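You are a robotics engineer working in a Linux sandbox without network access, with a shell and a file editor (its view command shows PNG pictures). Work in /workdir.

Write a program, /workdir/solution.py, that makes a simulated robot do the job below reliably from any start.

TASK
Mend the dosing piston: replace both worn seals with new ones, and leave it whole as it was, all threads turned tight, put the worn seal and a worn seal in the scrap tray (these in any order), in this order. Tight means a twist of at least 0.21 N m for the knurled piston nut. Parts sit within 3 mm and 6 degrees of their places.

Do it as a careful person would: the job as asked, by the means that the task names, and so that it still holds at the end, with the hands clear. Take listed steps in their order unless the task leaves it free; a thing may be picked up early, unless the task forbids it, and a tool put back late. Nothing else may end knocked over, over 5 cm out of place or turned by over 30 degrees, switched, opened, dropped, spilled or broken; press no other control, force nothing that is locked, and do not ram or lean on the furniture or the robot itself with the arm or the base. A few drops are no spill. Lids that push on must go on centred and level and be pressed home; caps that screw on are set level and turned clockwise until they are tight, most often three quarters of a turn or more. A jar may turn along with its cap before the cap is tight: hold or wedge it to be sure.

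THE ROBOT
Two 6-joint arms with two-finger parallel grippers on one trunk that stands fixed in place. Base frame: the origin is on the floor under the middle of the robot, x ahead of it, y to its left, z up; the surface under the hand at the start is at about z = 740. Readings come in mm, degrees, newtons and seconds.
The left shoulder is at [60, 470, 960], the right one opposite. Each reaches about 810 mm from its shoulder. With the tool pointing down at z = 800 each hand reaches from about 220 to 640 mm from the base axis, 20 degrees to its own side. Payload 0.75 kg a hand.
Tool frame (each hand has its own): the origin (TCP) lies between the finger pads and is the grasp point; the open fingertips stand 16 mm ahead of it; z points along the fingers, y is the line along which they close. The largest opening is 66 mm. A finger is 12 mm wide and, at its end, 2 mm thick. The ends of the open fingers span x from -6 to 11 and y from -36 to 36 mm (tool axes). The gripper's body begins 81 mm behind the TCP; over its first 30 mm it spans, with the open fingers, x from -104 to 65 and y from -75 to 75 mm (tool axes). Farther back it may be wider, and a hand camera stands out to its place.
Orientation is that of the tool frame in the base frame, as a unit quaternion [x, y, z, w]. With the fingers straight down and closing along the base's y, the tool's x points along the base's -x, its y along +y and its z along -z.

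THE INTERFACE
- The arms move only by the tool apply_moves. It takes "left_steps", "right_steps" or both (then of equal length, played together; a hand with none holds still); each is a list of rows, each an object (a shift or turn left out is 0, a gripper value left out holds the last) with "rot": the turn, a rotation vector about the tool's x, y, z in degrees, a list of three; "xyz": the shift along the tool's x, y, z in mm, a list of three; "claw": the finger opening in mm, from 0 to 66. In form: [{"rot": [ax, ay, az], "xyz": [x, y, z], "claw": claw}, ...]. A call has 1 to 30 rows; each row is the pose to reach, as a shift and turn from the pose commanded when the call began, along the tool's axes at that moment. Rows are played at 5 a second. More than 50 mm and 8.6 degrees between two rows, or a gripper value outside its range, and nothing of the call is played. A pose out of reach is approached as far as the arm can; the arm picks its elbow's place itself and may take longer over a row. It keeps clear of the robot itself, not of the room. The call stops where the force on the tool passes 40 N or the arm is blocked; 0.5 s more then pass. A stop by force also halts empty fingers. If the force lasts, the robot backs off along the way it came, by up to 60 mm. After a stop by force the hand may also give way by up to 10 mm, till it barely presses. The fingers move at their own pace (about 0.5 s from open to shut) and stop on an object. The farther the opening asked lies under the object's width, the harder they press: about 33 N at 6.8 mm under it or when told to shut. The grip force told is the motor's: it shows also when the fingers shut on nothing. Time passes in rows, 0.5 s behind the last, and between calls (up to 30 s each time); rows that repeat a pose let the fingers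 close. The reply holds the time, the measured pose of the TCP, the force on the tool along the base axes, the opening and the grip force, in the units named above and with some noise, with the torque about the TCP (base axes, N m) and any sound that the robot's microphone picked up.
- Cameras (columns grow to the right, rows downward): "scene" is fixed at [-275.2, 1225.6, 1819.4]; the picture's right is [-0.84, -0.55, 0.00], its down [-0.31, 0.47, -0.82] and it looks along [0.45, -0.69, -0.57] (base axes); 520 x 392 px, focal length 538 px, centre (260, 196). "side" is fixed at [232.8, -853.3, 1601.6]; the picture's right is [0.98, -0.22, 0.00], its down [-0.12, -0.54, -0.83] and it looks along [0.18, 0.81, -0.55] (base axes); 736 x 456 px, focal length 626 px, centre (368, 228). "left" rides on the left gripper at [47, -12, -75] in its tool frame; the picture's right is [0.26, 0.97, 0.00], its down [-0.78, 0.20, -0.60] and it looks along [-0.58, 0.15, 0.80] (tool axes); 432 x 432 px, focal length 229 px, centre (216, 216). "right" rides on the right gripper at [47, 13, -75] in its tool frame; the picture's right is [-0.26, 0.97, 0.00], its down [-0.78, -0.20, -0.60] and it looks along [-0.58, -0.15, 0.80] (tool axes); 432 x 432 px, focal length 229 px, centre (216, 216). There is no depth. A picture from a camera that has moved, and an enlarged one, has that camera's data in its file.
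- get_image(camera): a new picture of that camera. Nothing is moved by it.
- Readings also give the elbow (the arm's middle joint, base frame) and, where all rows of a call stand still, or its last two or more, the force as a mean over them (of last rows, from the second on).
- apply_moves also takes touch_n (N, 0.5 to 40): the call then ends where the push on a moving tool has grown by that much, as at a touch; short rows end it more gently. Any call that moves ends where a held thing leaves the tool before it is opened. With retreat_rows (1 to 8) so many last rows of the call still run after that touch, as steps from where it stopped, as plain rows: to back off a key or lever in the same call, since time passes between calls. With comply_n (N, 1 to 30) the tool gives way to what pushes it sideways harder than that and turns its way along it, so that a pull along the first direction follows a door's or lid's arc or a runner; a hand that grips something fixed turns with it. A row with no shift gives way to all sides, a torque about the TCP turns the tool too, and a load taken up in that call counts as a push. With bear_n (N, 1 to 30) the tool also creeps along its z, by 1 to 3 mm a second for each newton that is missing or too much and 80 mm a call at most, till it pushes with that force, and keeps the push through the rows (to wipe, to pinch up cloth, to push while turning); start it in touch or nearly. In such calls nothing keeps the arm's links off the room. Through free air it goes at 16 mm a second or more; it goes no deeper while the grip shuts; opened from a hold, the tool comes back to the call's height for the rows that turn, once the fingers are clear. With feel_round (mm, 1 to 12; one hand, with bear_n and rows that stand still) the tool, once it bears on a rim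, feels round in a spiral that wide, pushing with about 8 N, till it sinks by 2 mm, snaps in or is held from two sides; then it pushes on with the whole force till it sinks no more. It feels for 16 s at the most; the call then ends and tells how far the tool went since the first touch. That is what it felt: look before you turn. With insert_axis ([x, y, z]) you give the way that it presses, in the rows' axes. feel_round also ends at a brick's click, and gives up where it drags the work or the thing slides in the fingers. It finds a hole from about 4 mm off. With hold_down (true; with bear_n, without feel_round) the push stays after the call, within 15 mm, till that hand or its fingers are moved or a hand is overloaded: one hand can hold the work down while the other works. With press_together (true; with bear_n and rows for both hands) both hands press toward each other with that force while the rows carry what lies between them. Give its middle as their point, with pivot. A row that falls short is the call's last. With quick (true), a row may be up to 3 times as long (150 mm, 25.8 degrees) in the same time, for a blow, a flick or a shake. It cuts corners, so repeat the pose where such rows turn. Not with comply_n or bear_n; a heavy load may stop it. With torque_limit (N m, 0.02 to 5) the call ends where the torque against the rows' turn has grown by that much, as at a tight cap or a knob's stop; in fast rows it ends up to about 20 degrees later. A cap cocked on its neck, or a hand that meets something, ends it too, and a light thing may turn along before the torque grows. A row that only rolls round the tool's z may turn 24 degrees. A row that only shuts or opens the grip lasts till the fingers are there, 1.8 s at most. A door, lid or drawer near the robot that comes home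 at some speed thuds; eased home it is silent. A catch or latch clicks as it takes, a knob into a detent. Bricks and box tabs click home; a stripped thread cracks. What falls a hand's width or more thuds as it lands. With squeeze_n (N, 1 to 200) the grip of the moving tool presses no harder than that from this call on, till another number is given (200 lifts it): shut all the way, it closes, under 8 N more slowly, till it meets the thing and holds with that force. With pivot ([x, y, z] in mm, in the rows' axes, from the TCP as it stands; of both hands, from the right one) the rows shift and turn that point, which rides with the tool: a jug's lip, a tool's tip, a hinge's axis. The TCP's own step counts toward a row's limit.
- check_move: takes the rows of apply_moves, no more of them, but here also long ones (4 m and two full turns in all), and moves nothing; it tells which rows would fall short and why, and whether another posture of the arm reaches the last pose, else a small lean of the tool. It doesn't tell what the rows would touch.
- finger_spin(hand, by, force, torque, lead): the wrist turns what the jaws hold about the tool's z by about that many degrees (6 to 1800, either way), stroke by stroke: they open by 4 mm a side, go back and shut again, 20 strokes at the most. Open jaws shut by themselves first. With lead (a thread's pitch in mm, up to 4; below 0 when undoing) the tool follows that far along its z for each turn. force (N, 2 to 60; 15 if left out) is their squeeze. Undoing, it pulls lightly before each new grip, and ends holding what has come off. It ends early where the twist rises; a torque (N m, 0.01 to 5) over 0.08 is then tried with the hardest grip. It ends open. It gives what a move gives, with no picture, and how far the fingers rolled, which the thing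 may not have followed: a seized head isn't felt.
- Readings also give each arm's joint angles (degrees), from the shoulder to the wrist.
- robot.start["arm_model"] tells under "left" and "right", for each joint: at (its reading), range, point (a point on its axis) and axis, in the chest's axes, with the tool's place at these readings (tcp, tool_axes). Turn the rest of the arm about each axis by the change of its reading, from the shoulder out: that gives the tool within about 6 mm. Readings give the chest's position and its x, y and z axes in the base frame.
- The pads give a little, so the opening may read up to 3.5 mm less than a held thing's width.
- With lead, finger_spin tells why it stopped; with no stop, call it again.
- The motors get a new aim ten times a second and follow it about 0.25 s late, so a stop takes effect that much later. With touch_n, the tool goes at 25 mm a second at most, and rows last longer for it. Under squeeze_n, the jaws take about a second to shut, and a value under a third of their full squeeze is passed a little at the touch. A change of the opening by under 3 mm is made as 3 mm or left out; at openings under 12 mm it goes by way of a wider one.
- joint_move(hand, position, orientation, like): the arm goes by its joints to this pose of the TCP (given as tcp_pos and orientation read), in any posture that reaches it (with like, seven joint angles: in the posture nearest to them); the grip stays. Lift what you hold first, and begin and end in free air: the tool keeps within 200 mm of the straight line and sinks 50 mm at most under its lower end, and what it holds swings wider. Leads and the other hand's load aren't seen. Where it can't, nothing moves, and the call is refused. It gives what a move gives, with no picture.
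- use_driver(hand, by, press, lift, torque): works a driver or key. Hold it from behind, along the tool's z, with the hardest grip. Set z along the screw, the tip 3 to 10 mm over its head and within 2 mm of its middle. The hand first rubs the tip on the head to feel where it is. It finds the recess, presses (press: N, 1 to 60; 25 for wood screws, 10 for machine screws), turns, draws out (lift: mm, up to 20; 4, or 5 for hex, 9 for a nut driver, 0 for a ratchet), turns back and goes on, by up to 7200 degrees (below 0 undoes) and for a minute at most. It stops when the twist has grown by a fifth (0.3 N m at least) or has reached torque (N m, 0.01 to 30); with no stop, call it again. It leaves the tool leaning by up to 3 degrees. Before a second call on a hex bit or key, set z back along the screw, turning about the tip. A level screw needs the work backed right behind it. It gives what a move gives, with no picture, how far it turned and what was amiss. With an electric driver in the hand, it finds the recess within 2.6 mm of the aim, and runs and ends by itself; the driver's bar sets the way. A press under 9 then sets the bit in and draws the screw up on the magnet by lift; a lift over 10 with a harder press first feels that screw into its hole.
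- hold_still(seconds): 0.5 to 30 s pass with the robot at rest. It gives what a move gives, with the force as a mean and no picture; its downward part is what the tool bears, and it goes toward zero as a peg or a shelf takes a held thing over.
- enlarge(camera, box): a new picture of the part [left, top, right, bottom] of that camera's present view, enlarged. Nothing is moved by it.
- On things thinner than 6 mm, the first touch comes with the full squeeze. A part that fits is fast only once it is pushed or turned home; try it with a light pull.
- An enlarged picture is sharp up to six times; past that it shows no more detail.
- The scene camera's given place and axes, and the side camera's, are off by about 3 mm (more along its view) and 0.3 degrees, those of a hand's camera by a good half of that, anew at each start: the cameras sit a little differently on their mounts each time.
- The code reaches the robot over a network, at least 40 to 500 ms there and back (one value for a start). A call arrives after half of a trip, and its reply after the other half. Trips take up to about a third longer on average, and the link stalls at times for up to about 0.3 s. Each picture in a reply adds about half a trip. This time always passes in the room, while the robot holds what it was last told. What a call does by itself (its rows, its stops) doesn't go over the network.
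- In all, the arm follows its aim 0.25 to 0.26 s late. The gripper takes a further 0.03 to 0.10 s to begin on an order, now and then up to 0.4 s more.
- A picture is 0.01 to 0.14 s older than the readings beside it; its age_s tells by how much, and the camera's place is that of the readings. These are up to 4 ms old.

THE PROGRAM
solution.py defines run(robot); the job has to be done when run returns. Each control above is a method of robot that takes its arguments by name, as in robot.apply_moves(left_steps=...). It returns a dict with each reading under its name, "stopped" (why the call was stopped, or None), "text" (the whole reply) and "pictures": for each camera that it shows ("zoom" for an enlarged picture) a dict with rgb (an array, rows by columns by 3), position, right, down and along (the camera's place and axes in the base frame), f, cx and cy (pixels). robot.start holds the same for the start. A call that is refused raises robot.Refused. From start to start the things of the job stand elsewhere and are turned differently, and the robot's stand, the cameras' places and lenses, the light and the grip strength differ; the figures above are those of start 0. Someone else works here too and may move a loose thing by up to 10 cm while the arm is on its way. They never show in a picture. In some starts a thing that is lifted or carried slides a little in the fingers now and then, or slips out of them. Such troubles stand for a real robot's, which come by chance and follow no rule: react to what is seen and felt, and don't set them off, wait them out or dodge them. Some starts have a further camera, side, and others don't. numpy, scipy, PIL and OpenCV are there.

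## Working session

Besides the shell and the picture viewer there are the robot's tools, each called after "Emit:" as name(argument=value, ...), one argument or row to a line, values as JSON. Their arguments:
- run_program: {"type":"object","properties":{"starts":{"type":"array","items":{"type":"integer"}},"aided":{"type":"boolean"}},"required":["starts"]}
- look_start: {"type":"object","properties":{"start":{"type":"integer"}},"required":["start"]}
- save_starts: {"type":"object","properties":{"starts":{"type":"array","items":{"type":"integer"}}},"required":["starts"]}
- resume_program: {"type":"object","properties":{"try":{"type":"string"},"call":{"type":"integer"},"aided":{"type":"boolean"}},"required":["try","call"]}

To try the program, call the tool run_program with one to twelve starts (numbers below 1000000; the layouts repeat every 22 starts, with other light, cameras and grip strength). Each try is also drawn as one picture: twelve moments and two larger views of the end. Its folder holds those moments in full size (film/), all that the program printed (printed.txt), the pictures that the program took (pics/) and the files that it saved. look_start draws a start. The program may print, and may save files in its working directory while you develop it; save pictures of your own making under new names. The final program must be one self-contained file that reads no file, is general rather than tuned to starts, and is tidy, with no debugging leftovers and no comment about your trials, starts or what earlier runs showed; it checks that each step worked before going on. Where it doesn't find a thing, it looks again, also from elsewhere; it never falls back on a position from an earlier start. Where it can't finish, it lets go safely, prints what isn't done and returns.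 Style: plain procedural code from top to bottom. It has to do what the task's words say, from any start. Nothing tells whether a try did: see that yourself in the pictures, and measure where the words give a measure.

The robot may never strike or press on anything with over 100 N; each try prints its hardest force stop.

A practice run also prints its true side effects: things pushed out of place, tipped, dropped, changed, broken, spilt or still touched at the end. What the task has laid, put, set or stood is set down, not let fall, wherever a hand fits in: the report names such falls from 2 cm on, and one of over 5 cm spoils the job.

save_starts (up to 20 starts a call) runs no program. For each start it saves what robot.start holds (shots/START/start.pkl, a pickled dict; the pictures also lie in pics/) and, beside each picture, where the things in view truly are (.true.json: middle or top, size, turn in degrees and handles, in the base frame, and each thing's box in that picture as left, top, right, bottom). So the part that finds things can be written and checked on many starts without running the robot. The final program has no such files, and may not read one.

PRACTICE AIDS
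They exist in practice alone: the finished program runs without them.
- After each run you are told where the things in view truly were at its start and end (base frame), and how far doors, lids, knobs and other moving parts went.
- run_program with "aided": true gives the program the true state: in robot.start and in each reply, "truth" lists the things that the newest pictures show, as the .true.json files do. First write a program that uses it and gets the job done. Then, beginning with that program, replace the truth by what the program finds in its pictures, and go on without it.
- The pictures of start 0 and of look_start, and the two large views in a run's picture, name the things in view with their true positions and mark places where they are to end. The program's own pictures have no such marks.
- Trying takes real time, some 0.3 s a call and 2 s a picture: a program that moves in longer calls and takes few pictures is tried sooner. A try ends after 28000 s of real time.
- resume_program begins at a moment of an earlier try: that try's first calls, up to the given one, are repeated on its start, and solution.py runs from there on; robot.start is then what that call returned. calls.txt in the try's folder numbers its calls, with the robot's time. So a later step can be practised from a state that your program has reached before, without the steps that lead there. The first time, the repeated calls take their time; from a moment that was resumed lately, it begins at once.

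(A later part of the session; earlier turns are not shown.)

View /workdir/v/m0.jpg

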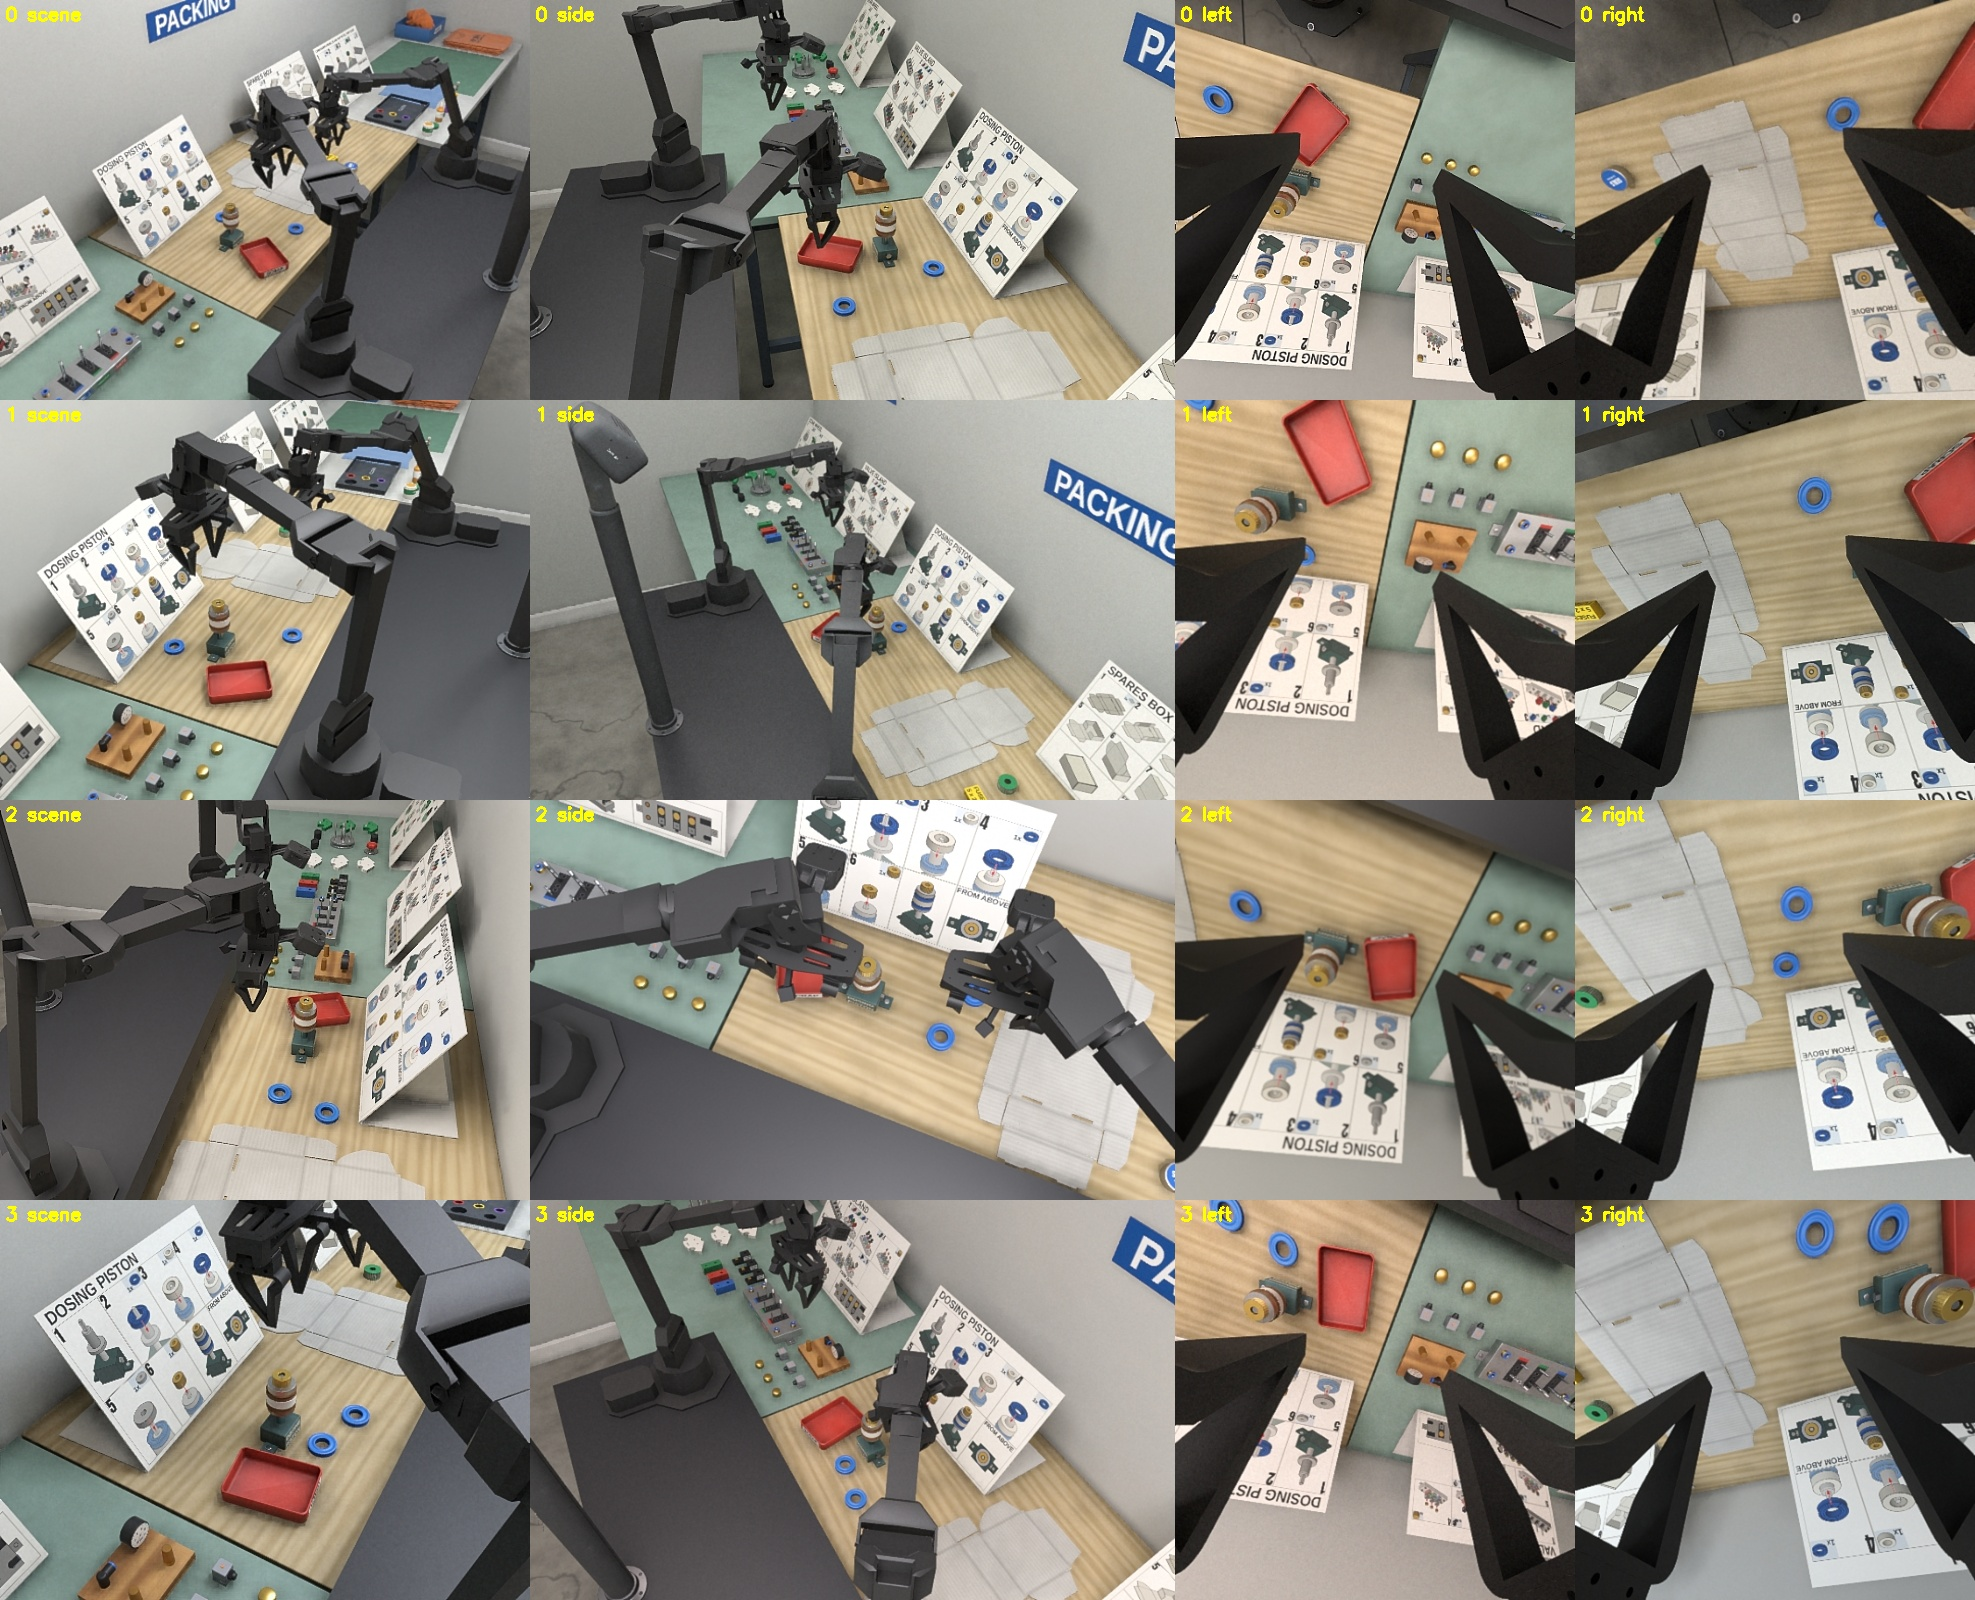

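View /workdir/v/m4.jpg

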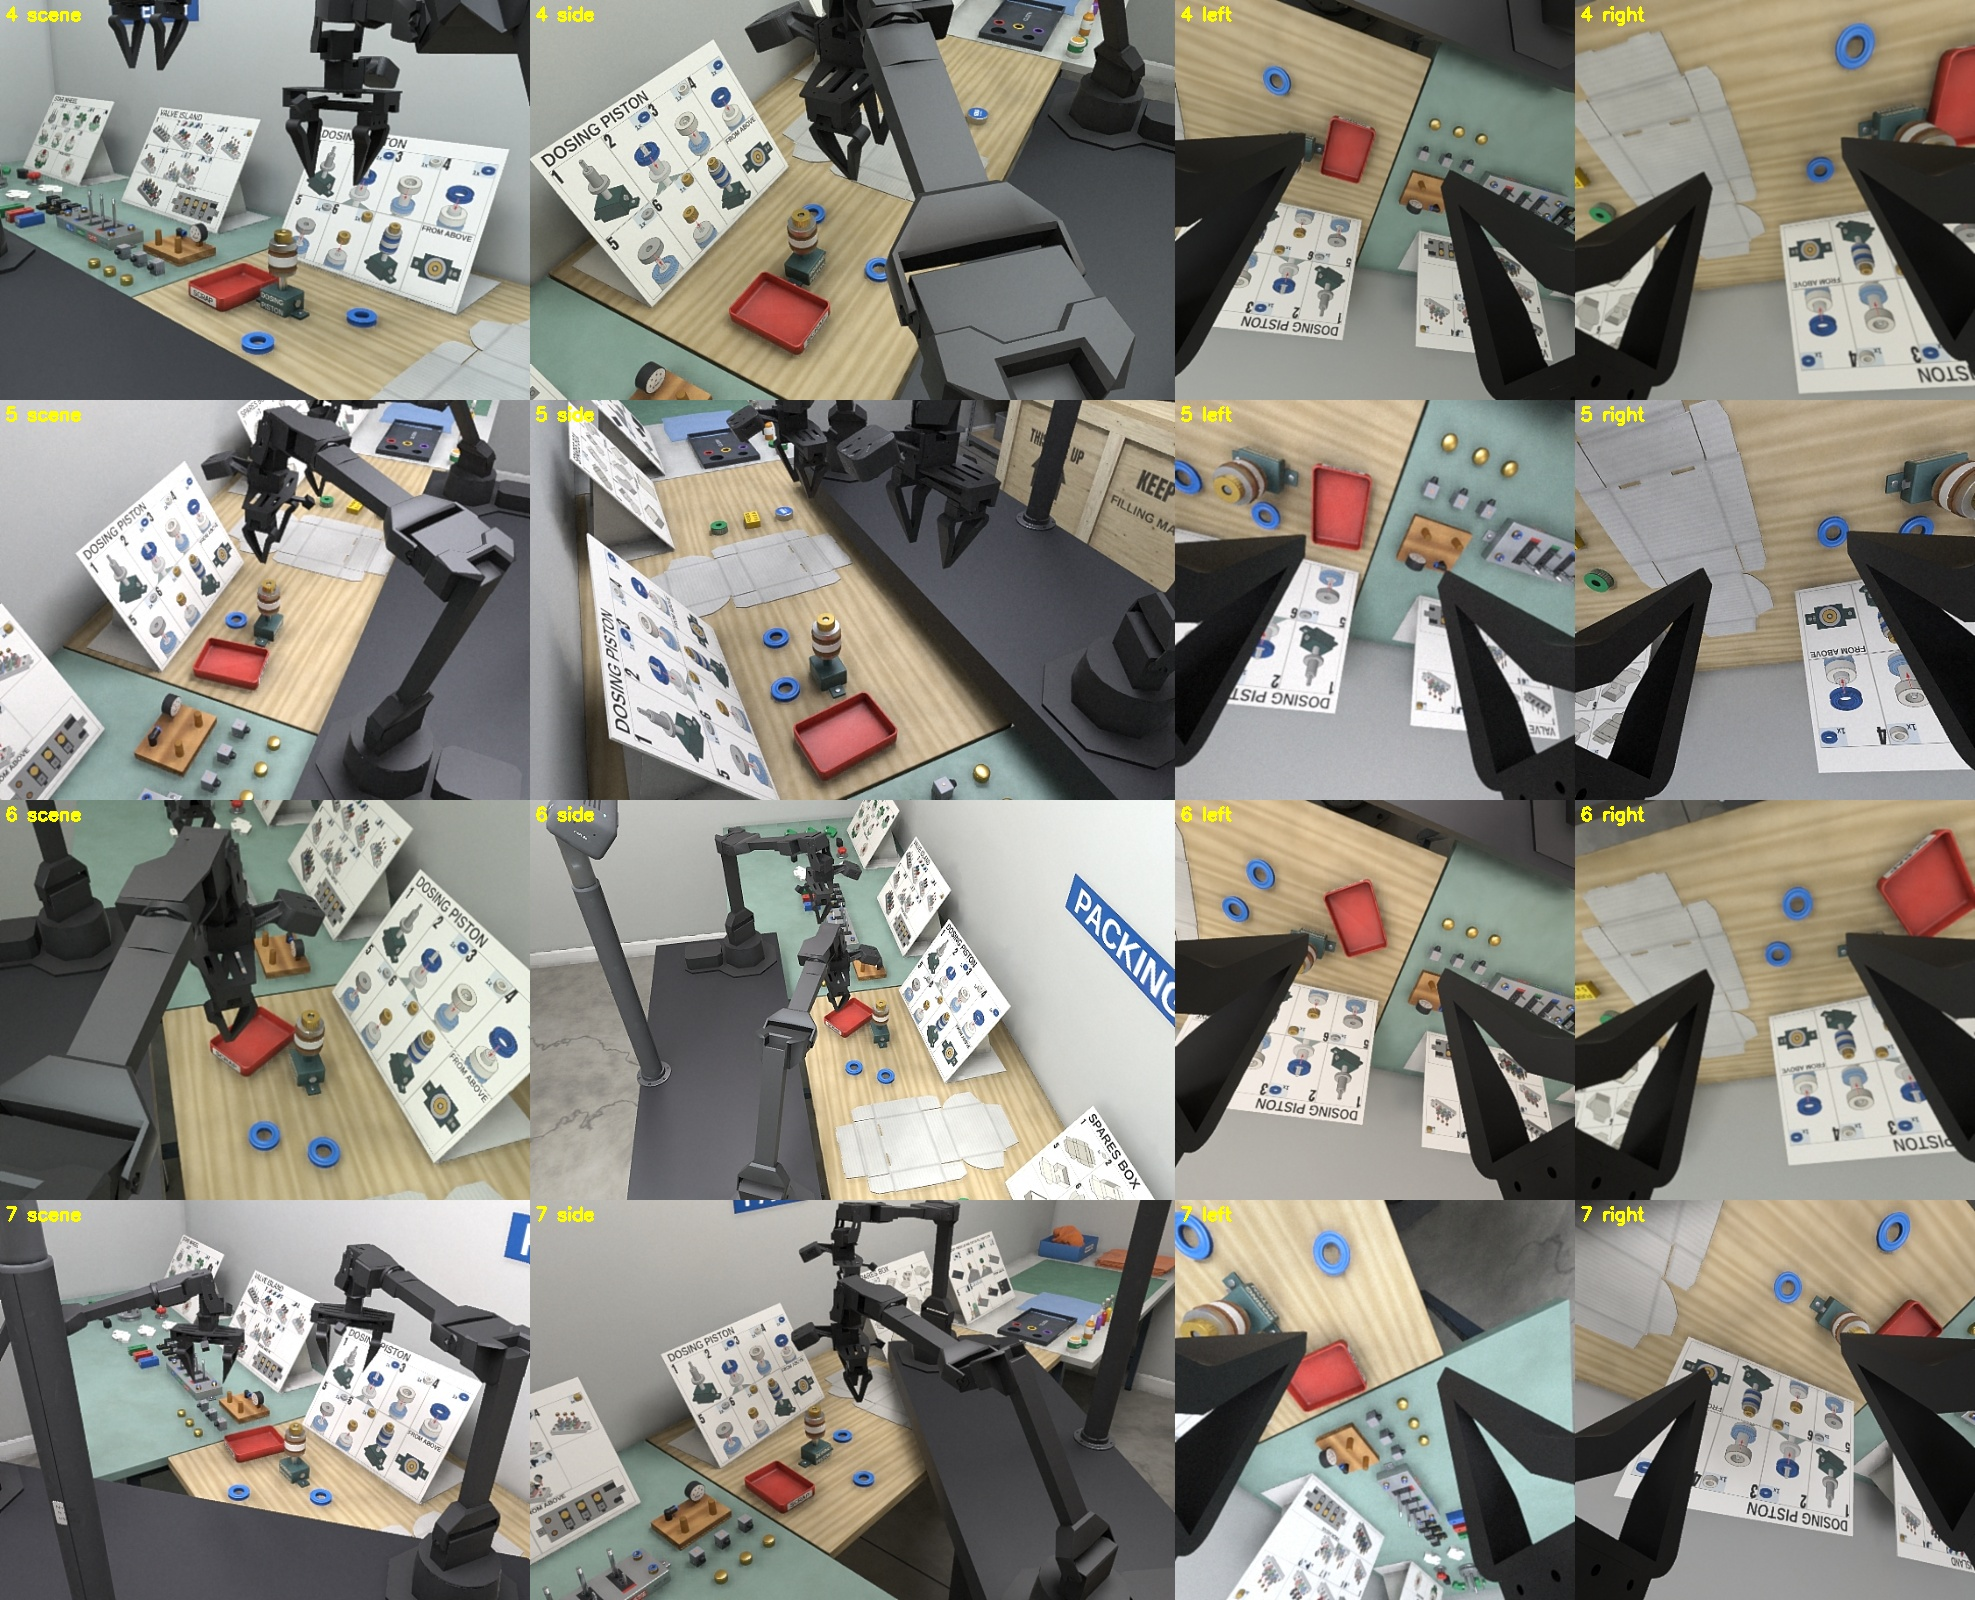

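```bash
cd /workdir; cat > solution.py <<'E'
import numpy as np, cv2
def save(r,name,cam='zoom'):
    cv2.imwrite(name,r['pictures'][cam]['rgb'][:,:,::-1])
def run(robot):
    print([m for m in dir(robot) if not m.startswith('_')])
    print(robot.start.keys())
    r=robot.enlarge(camera='scene',box=[230,210,330,320]); print(r['text']); print(r['pictures'].keys()); print({k:(v.shape if k=='rgb' else v) for k,v in r['pictures']['zoom'].items()})
    r=robot.enlarge(camera='side',box=[0,40,320,350]); print({k:(v.shape if k=='rgb' else v) for k,v in r['pictures']['zoom'].items()})
    r=robot.enlarge(camera='side',box=[20,130,170,260])
    r=robot.enlarge(camera='side',box=[130,50,280,200])
    r=robot.enlarge(camera='side',box=[100,200,250,340])
    r=robot.enlarge(camera='side',box=[270,220,370,330])
    r=robot.enlarge(camera='scene',box=[220,310,290,360])
    r=robot.enlarge(camera='right',box=[150,100,330,280]); print({k:(v.shape if k=='rgb' else v) for k,v in r['pictures']['zoom'].items()})
    r=robot.get_image(camera='right'); print(r['text']); print(r.keys())
    r=robot.apply_moves(right_steps=[{'xyz':[0,0,-10]}]); print(r['text']); print(r.keys(), r['pictures'].keys())
E
```

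```text
(no output)
```

Emit:
run_program(
  starts=[4],
  aided=true,
)

```text
start 4: the program ran to its end; ended at 2 s after 10 calls; force stops 0; side effects: none; picture: runs/003_start4/film.png
truly, at the start (base frame, mm): new seal middle [324.0, 54.0, 745.0], turned 142.0 degrees; guide ring middle [442.0, 113.0, 834.0], turned -90.0 degrees; new seal middle [502.0, -10.0, 745.0], turned 66.0 degrees; follower plate middle [442.0, 113.0, 858.0], turned -90.0 degrees; knurled piston nut middle [442.0, 113.0, 872.0], turned -90.0 degrees; worn seal middle [442.0, 113.0, 820.0], turned -90.0 degrees; worn seal middle [442.0, 113.0, 847.0], turned -90.0 degrees; scrap top [426.0, 218.0, 744.0], turned -92.0 degrees; white spares box left front ear middle [330.0, -165.0, 741.0], turned to -0.0 degrees (shut 90.0, open 0.0); white spares box left side middle [422.0, -165.0, 741.0], turned to -0.0 degrees (shut 90.0, open 0.0); white spares box left back ear middle [514.0, -165.0, 741.0], turned to 0.0 degrees (shut 90.0, open 0.0); white spares box front wall middle [330.0, -272.0, 741.0], turned to -0.0 degrees (shut 90.0, open 0.0); white spares box wall top middle [301.0, -272.0, 741.0], turned to -0.0 degrees (shut 90.0, open 0.0); white spares box inner wall middle [273.0, -272.0, 741.0], turned to -0.0 degrees (shut 90.0, open 0.0); white spares box middle [422.0, -272.0, 741.0], turned -90.0 degrees; white spares box back wall middle [515.0, -272.0, 741.0], turned to -0.0 degrees (shut 90.0, open 0.0)
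truly, at the end (base frame, mm): new seal middle [324.0, 54.0, 745.0], turned 142.0 degrees; guide ring middle [442.0, 113.0, 834.0], turned -90.0 degrees; new seal middle [502.0, -10.0, 745.0], turned 66.0 degrees; follower plate middle [442.0, 113.0, 858.0], turned -90.0 degrees; knurled piston nut middle [442.0, 113.0, 872.0], turned -90.0 degrees; worn seal middle [442.0, 113.0, 820.0], turned -90.0 degrees; worn seal middle [442.0, 113.0, 847.0], turned -90.0 degrees; scrap top [426.0, 218.0, 744.0], turned -92.0 degrees; white spares box left front ear middle [330.0, -165.0, 741.0], turned to -0.0 degrees (shut 90.0, open 0.0); white spares box left side middle [422.0, -165.0, 741.0], turned to -0.0 degrees (shut 90.0, open 0.0); white spares box left back ear middle [514.0, -165.0, 741.0], turned to 0.0 degrees (shut 90.0, open 0.0); white spares box front wall middle [330.0, -272.0, 741.0], turned to -0.0 degrees (shut 90.0, open 0.0); white spares box wall top middle [301.0, -272.0, 741.0], turned to -0.0 degrees (shut 90.0, open 0.0); white spares box inner wall middle [273.0, -272.0, 741.0], turned to -0.0 degrees (shut 90.0, open 0.0); white spares box middle [422.0, -272.0, 741.0], turned -90.0 degrees; white spares box back wall middle [515.0, -272.0, 741.0], turned to -0.0 degrees (shut 90.0, open 0.0)
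truly, parts that move: white spares box left front ear turns from 90 (shut) to 0 (open) degrees: -0 at the start, -0 to -0 on the way, -0 at the end; white spares box left side turns from 90 (shut) to 0 (open) degrees: -0 at the start, -0 to -0 on the way, -0 at the end; white spares box left back ear turns from 90 (shut) to 0 (open) degrees: 0 at the start, 0 to 0 on the way, 0 at the end; white spares box front wall turns from 90 (shut) to 0 (open) degrees: -0 at the start, -0 to -0 on the way, -0 at the end; white spares box wall top turns from 90 (shut) to 0 (open) degrees: -0 at the start, -0 to -0 on the way, -0 at the end; white spares box inner wall turns from 90 (shut) to 0 (open) degrees: -0 at the start, -0 to -0 on the way, -0 at the end; white spares box back wall turns from 90 (shut) to 0 (open) degrees: -0 at the start, -0 to -0 on the way, -0 at the end
t_force', 'left_ft_torque', 'left_gripper_width', 'left_finger_force', 'left_joint angles', 'left_elbow', 'right_tcp_pos', 'right_orientation', 'right_contact_force', 'right_ft_torque', 'right_gripper_width', 'right_finger_force', 'right_joint angles', 'right_elbow', 'chest position', 'chest axes', 'truth', 'pictures', 'arm_model'])
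3.56 times; it has an f, cx and cy of its own
dict_keys(['zoom'])
{'position': array([-196.4, -461.6, 1168.8]), 'right': array([ 0.699 , -0.7151,  0.    ]), 'down': array([-0.1882, -0.1839, -0.9648]), 'along': array([ 0.6899,  0.6744, -0.2631]), 'f': 1919.0, 'cx': 188.7, 'cy': -49.9, 'age_s': 0.08, 'rgb': (392, 520, 3)}
{'position': array([  69.2,  637.1, 1505. ]), 'right': array([-0.8829, -0.4696,  0.    ]), 'down': array([-0.3203,  0.6021, -0.7313]), 'along': array([ 0.3435, -0.6457, -0.682 ]), 'f': 921.5, 'cx': 541.3, 'cy': 276.5, 'age_s': 0.115, 'rgb': (456, 736, 3)}
{'position': array([ 300.2,  -48.2, 1103.4]), 'right': array([ 0.2463,  0.969 , -0.0221]), 'down': array([ 0.7873, -0.1866,  0.5877]), 'along': array([ 0.5653, -0.1621, -0.8088]), 'f': 550.0, 'cx': 158.4, 'cy': 278.4, 'age_s': 0.032, 'rgb': (432, 432, 3)}
taken
dict_keys(['stopped', 'text', 'taken', 'truth', 'pictures'])
clock: 2.2
left_tcp_pos: [272.3, 226.6, 1156.2]
left_orientation: [0.001, 1.0, 0.007, -0.006]
left_contact_force: [0.0, 0.5, -1.4]
left_ft_torque: [-0.04, 0.02, -0.02]
left_gripper_width: 66.0
left_finger_force: 0.0
left_joint angles: [48.9, -3.4, 0.0, 75.4, 0.0, 109.1, 48.7]
left_elbow: [87.1, 439.0, 1263.2]
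right_tcp_pos: [345.5, -62.4, 1038.0]
right_orientation: [-0.004, 1.0, -0.008, -0.007]
right_contact_force: [-2.5, -4.3, -2.3]
right_ft_torque: [-0.01, -0.04, 0.01]
right_gripper_width: 66.0
right_finger_force: 0.1
right_joint angles: [54.9, 31.3, 0.0, 48.7, 0.2, 101.3, 54.4]
right_elbow: [179.2, -301.1, 1184.9]
right joints allow a turn about the tool's z of: [120.0, -230.0]
chest position: [-0.1, -0.1, 959.7]
chest axes: [[1.0, 0.0, 0.0], [0.0, 1.0, 0.0], [0.0, 0.0, 1.0]]
dict_keys(['stopped', 'text', 'clock', 'left_tcp_pos', 'left_orientation', 'left_contact_force', 'left_ft_torque', 'left_gripper_width', 'left_finger_force', 'left_joint angles', 'left_elbow', 'right_tcp_pos', 'right_orientation', 'right_contact_force', 'right_ft_torque', 'right_gripper_width', 'right_finger_force', 'right_joint angles', 'right_elbow', "right joints allow a turn about the tool's z of", 'chest position', 'chest axes', 'truth', 'pictures']) dict_keys([])
```

```bash
cd /workdir; ls -R runs/003_start4; head -c 1500 runs/003_start4/printed.txt; cat runs/003_start4/calls.txt
```

```text
runs/003_start4:
calls.txt
film
film.png
pics
printed.txt
solution.py

runs/003_start4/film:
00_0s.png
01_0s.png
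02_0s.png
03_0s.png
04_0s.png
05_0s.png
06_2s.png
07_2s.png
08_2s.png
09_2s.png
10_2s.png
11_2s.png

runs/003_start4/pics:
000_left.json
000_left.png
000_right.json
000_right.png
000_scene.json
000_scene.png
000_side.json
000_side.png
001_zoom.json
001_zoom.png
002_zoom.json
002_zoom.png
003_zoom.json
003_zoom.png
004_zoom.json
004_zoom.png
005_zoom.json
005_zoom.png
006_zoom.json
006_zoom.png
007_zoom.json
007_zoom.png
008_zoom.json
008_zoom.png
009_right.json
009_right.png
['Refused', 'start']
dict_keys(['stopped', 'text', 'clock', 'left_tcp_pos', 'left_orientation', 'left_contact_force', 'left_ft_torque', 'left_gripper_width', 'left_finger_force', 'left_joint angles', 'left_elbow', 'right_tcp_pos', 'right_orientation', 'right_contact_force', 'right_ft_torque', 'right_gripper_width', 'right_finger_force', 'right_joint angles', 'right_elbow', 'chest position', 'chest axes', 'truth', 'pictures', 'arm_model'])
3.56 times; it has an f, cx and cy of its own
dict_keys(['zoom'])
{'position': array([-196.4, -461.6, 1168.8]), 'right': array([ 0.699 , -0.7151,  0.    ]), 'down': array([-0.1882, -0.1839, -0.9648]), 'along': array([ 0.6899,  0.6744, -0.2631]), 'f': 1919.0, 'cx': 188.7, 'cy': -49.9, 'age_s': 0.08, 'rgb': (392, 520, 3)}
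{'position': array([  69.2,  637.1, 1505. ]), 'right': array([-0.8829, -0.4696,  0.    ]), 'down': array([-0.3203,  0.6021, -0.7313]), 'along': array([ 0.3435, -0.6457, -0.682 ]), 'f': 921.5, 'cx': 541.3, 'cy': 276.5, 'age_s': 0.115, 'rgb': (456, 736, 3)}
{'position': array([ 300.2,  -48.2, 1103.4]), 'right': array([ 0.2463,  0.969 , -0.0221]), 'down': array([ 0.7873, -0.1866,  0.5877]), 'along': array([ 0.5653, -0.1621, -0.8088]), 'f': 550.0, 'cx': 158.4, 'cy': 278.4, 'age_s': 0.032, 'rgb': (432, 432, 3)}
taken
dict_keys(['stopped', 'text', 'taken', 'truth', 'pictures'])
clock: 2.2
left_tcp_pos: [272.3, 226.6, 1156.2]
left_orientation: [0.001, 1.0, 0.007, -0.006]
left_contact_force: [0.0, 0.5, -1.4]
left_ft_torque: [-0.04, 01 0.1 s enlarge
2 0.2 s enlarge
3 0.4 s enlarge
4 0.5 s enlarge
5 0.7 s enlarge
6 0.8 s enlarge
7 1.0 s enlarge
8 1.2 s enlarge
9 1.3 s get_image
10 2.2 s apply_moves
```

```bash
cd /workdir/runs/003_start4/pics; python3 -c "
import cv2,numpy as np
a=[cv2.imread(f'00{i}_zoom.png') for i in range(1,9)]
def p(im): 
    o=np.zeros((456,736,3),np.uint8); o[:im.shape[0],:im.shape[1]]=im; return o
a=[p(x) for x in a]
cv2.imwrite('/workdir/v/a.jpg',np.vstack([np.hstack([a[0],a[5]]),np.hstack([a[2],a[3]]),np.hstack([a[4],a[6]])]),[1,92])
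"
```

```text
(no output)
```

View /workdir/v/a.jpg

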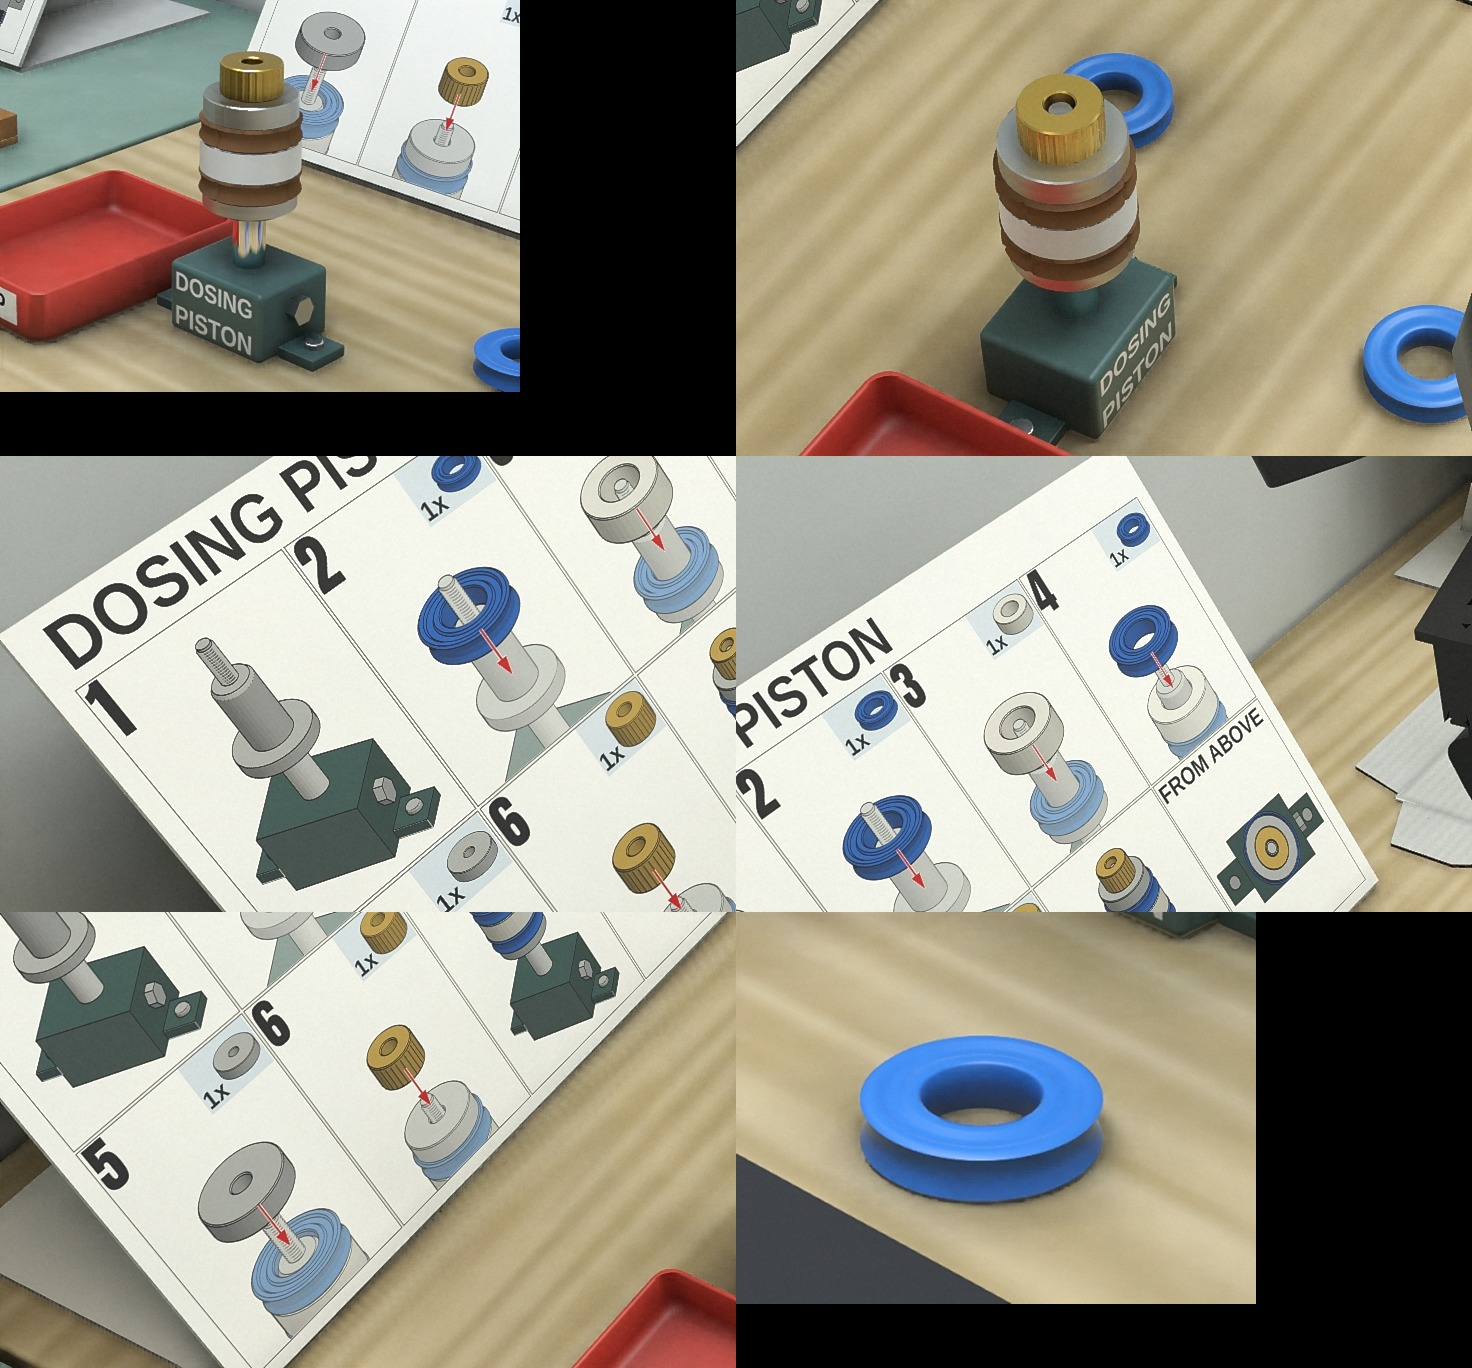

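```bash
cd /workdir; cat > tools_reach.py <<'E'
import pickle,numpy as np,json,glob
def truth(i):
    th={}
    for f in glob.glob(f'shots/{i}/pics/*.true.json'):
        for t in json.load(open(f))['things']:
            c=t.get('centre',t.get('top'))
            th[(t['name'],tuple(c))]=t
    return th
if __name__=='__main__':
  L=np.array([60,470]);R=np.array([60,-470])
  for i in range(22):
    th=truth(i)
    P=[np.array(c[:2]) for (n,c) in th if n=='guide ring'][0]
    o=f'{i:2d} '
    for (n,c) in sorted(th):
        if n in('guide ring','new seal','scrap'):
            c=np.array(c[:2]); o+=f'| {n[:5]} L{np.linalg.norm(c-L):4.0f} R{np.linalg.norm(c-R):4.0f} '
            if n!='guide ring': o+=f'd{np.linalg.norm(c-P):4.0f} ({(c-P)[0]:4.0f},{(c-P)[1]:4.0f})'
    print(o)
E
python3 tools_reach.py
```

```text
 0 | guide L 571 R 796 | new s L 583 R 584 d 212 (-136,-162)| new s L 699 R 797 d 129 (  97, -85)| scrap L 453 R 740 d 133 (-132,  19)
 1 | guide L 490 R 739 | new s L 478 R 576 d 181 (-145,-108)| new s L 555 R 834 d 114 ( 106,  43)| scrap L 354 R 787 d 138 ( -95, 100)
 2 | guide L 525 R 628 | new s L 640 R 483 d 160 ( -29,-157)| new s L 723 R 531 d 205 (  74,-191)| scrap L 448 R 748 d 129 (  18, 128)
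 3 | guide L 488 R 671 | new s L 517 R 532 d 144 ( -99,-105)| new s L 447 R 628 d  77 ( -76, -10)| scrap L 377 R 752 d 121 ( -46, 112)
 4 | guide L 523 R 697 | new s L 493 R 587 d 132 (-118, -59)| new s L 653 R 638 d 137 (  60,-123)| scrap L 444 R 779 d 106 ( -16, 105)
 5 | guide L 452 R 715 | new s L 586 R 632 d 144 (  55,-133)| new s L 515 R 756 d  81 (  81,   0)| scrap L 399 R 847 d 137 (  27, 134)
 6 | guide L 523 R 697 | new s L 550 R 543 d 157 (-104,-117)| new s L 636 R 551 d 168 ( -21,-167)| scrap L 407 R 736 d 117 ( -78,  87)
 7 | guide L 701 R 502 | new s L 556 R 519 d 150 (-106, 106)| new s L 738 R 397 d 106 ( -71, -79)| scrap L 656 R 652 d 152 (  88, 124)
 8 | guide L 558 R 656 | new s L 490 R 621 d  90 ( -89,  14)| new s L 551 R 742 d  86 (  53,  68)| scrap L 416 R 739 d 152 ( -67, 136)
 9 | guide L 714 R 453 | new s L 563 R 470 d 162 (-118, 111)| new s L 823 R 425 d 110 (  40,-102)| scrap L 631 R 559 d 120 (  32, 116)
10 | guide L 523 R 697 | new s L 573 R 592 d 108 ( -38,-101)| new s L 645 R 623 d 135 (  43,-128)| scrap L 381 R 748 d 142 ( -94, 107)
11 | guide L 503 R 808 | new s L 471 R 673 d 144 (-113, -90)| new s L 578 R 718 d 117 (   9,-117)| scrap L 377 R 813 d 126 (-109,  63)
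12 | guide L 488 R 671 | new s L 491 R 503 d 201 (-170,-107)| new s L 559 R 750 d 116 ( 114,  20)| scrap L 407 R 791 d 132 (   7, 132)
13 | guide L 525 R 628 | new s L 432 R 604 d 122 (-118,  32)| new s L 619 R 593 d  94 (  50, -80)| scrap L 383 R 728 d 152 ( -56, 141)
14 | guide L 490 R 739 | new s L 426 R 689 d  94 ( -94,  -7)| new s L 592 R 700 d 106 (  58, -89)| scrap L 433 R 871 d 142 (  18, 141)
15 | guide L 523 R 697 | new s L 632 R 682 d 110 (  77, -78)| new s L 548 R 788 d  96 (  77,  57)| scrap L 371 R 749 d 152 (-103, 112)
16 | guide L 596 R 616 | new s L 558 R 495 d 153 (-145, -48)| new s L 734 R 543 d 149 (  41,-143)| scrap L 503 R 726 d 133 (   3, 133)
17 | guide L 530 R 766 | new s L 620 R 592 d 188 ( -50,-181)| new s L 633 R 763 d 104 (  79, -67)| scrap L 507 R 883 d 121 (  37, 115)
18 | guide L 596 R 616 | new s L 517 R 714 d 116 (   7, 116)| new s L 757 R 557 d 167 (  67,-153)| scrap L 691 R 455 d 170 ( -64,-157)
19 | guide L 503 R 808 | new s L 641 R 686 d 185 (  36,-181)| new s L 618 R 808 d 116 (  93, -69)| scrap L 355 R 804 d 148 (-134,  64)
20 | guide L 523 R 697 | new s L 403 R 636 d 168 (-167,  16)| new s L 620 R 611 d 120 (  16,-119)| scrap L 446 R 822 d 141 (   8, 141)
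21 | guide L 452 R 715 | new s L 573 R 656 d 125 (  62,-109)| new s L 530 R 722 d  81 (  73, -35)| scrap L 371 R 840 d 139 (  -1, 139)
```

```bash
cd /workdir; mkdir -p exp; cat > exp/lib0.py <<'E'
import numpy as np, cv2, pickle
from scipy.spatial.transform import Rotation as Rot
np.set_printoptions(precision=2,suppress=True,linewidth=200)
LOG=[]
S={}
SH={'left':np.array([60,470,960.]),'right':np.array([60,-470,960.])}
def pose(r,h): return np.array(r[h+'_tcp_pos'],float),Rot.from_quat(r[h+'_orientation']).as_matrix()
def init(robot):
    S['robot']=robot; S['r']=robot.start
    S['cmd']={h:pose(robot.start,h) for h in SH}
def rv(R): return np.degrees(Rot.from_matrix(R).as_rotvec())
def Rv(v): return Rot.from_rotvec(np.radians(v)).as_matrix()
def down(h,p,lean=0,roll=0):
    d=np.array([p[0]-SH[h][0],p[1]-SH[h][1],0]);d/=np.linalg.norm(d)
    x=-d;z=np.array([0,0,-1.]);R=np.c_[x,np.cross(z,x),z]
    return Rv([0,0,roll])@R@Rv([0,-lean,0])
def call(name,**k):
    r=getattr(S['robot'],name)(**k)
    if 'clock' in r: S['r']=r
    LOG.append((name,k,{a:b for a,b in r.items() if a!='pictures'},{c:{a:b for a,b in p.items()} for c,p in r.get('pictures',{}).items()},{h:S['cmd'][h] for h in SH},{a:b for a,b in S['r'].items() if a not in('pictures','truth')}))
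    return r
def go(h,p,R,claw=None,step=30,hold=0,**k):
    p0,R0=S['cmd'][h]; p=np.array(p,float)
    d=R0.T@(p-p0); w=rv(R0.T@R)
    n=int(max(1,np.ceil(np.linalg.norm(d)/step),np.ceil(np.linalg.norm(w)/8)))
    rows=[{'xyz':(d*(i+1)/n).tolist(),'rot':(w*(i+1)/n).tolist()} for i in range(n)]
    rows+=[dict(rows[-1]) for _ in range(hold)]
    if claw is not None:
        for x in rows: x['claw']=claw
    S['cmd'][h]=(p,R)
    return call('apply_moves',**{h+'_steps':rows},**k)
def rep(h,tag=''):
    r=S['r'];p,R=pose(r,h);pc,Rc=S['cmd'][h]
    print(tag,'t',r['clock'],'p',p,'dp',p-pc,'dR',rv(R@Rc.T),'F',r[h+'_contact_force'],'T',r[h+'_ft_torque'],'w',r[h+'_gripper_width'],r[h+'_finger_force'],'q',r[h+'_joint angles'],r['stopped'] or '')
def project(c,P):
    d=np.asarray(P,float)-c['position']
    return np.stack([c['cx']+c['f']*(d@c['right'])/(d@c['along']),c['cy']+c['f']*(d@c['down'])/(d@c['along'])],-1)
def dump(): pickle.dump(LOG,open('log.pkl','wb'))
def thing(name,r=None):
    return [np.array(t.get('centre',t.get('top'))) for t in (r or S['robot'].start)['truth'] if t['name']==name]
E
cat > exp/e1.py <<'E'
def run(robot):
    init(robot); h='left'
    P=np.array([442,113,880.])
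    rep(h,'start')
    go('right',[300,-300,1050],S['cmd']['right'][1]); rep('right','park')
    R=down(h,P)
    go(h,P+[0,0,120],R); rep(h,'above')
    r=call('hold_still',seconds=1); rep(h,'still')
    print(call('check_move',left_steps=[{'xyz':[-200,0,0]}])['text'])
    call('get_image',camera=h)
    call('get_image',camera='scene')
    call('enlarge',camera='scene',box=[160,0,400,200])
    call('enlarge',camera='side',box=[200,50,480,260])
    go(h,P+[0,0,50],R); rep(h,'low')
    call('get_image',camera=h)
    call('enlarge',camera=h,box=[146,70,286,210])
    call('enlarge',camera='scene',box=[160,60,400,260])
    for ax in range(3):
        p=P+[0,0,50]
        for s in [1]*6+[-1]*10+[1]*4:
            p=p+np.eye(3)[ax]*s*1.5
            go(h,p,R); rep(h,f'ax{ax} {s}')
    call('enlarge',camera=h,box=[146,70,286,210])
    for roll in (45,90,-45,-90,0):
        go(h,P+[0,0,50],down(h,P,0,roll)); rep(h,f'roll{roll}')
        call('enlarge',camera=h,box=[146,70,286,210])
        call('enlarge',camera='scene',box=[160,60,400,260])
    for lean in (10,20,30):
        go(h,P+[0,0,50],down(h,P,lean,0)); rep(h,f'lean{lean}')
        call('enlarge',camera=h,box=[116,30,316,230])
        call('enlarge',camera='scene',box=[160,60,400,260])
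    dump()
E
cat exp/lib0.py exp/e1.py > solution.py
```

```text
(no output)
```

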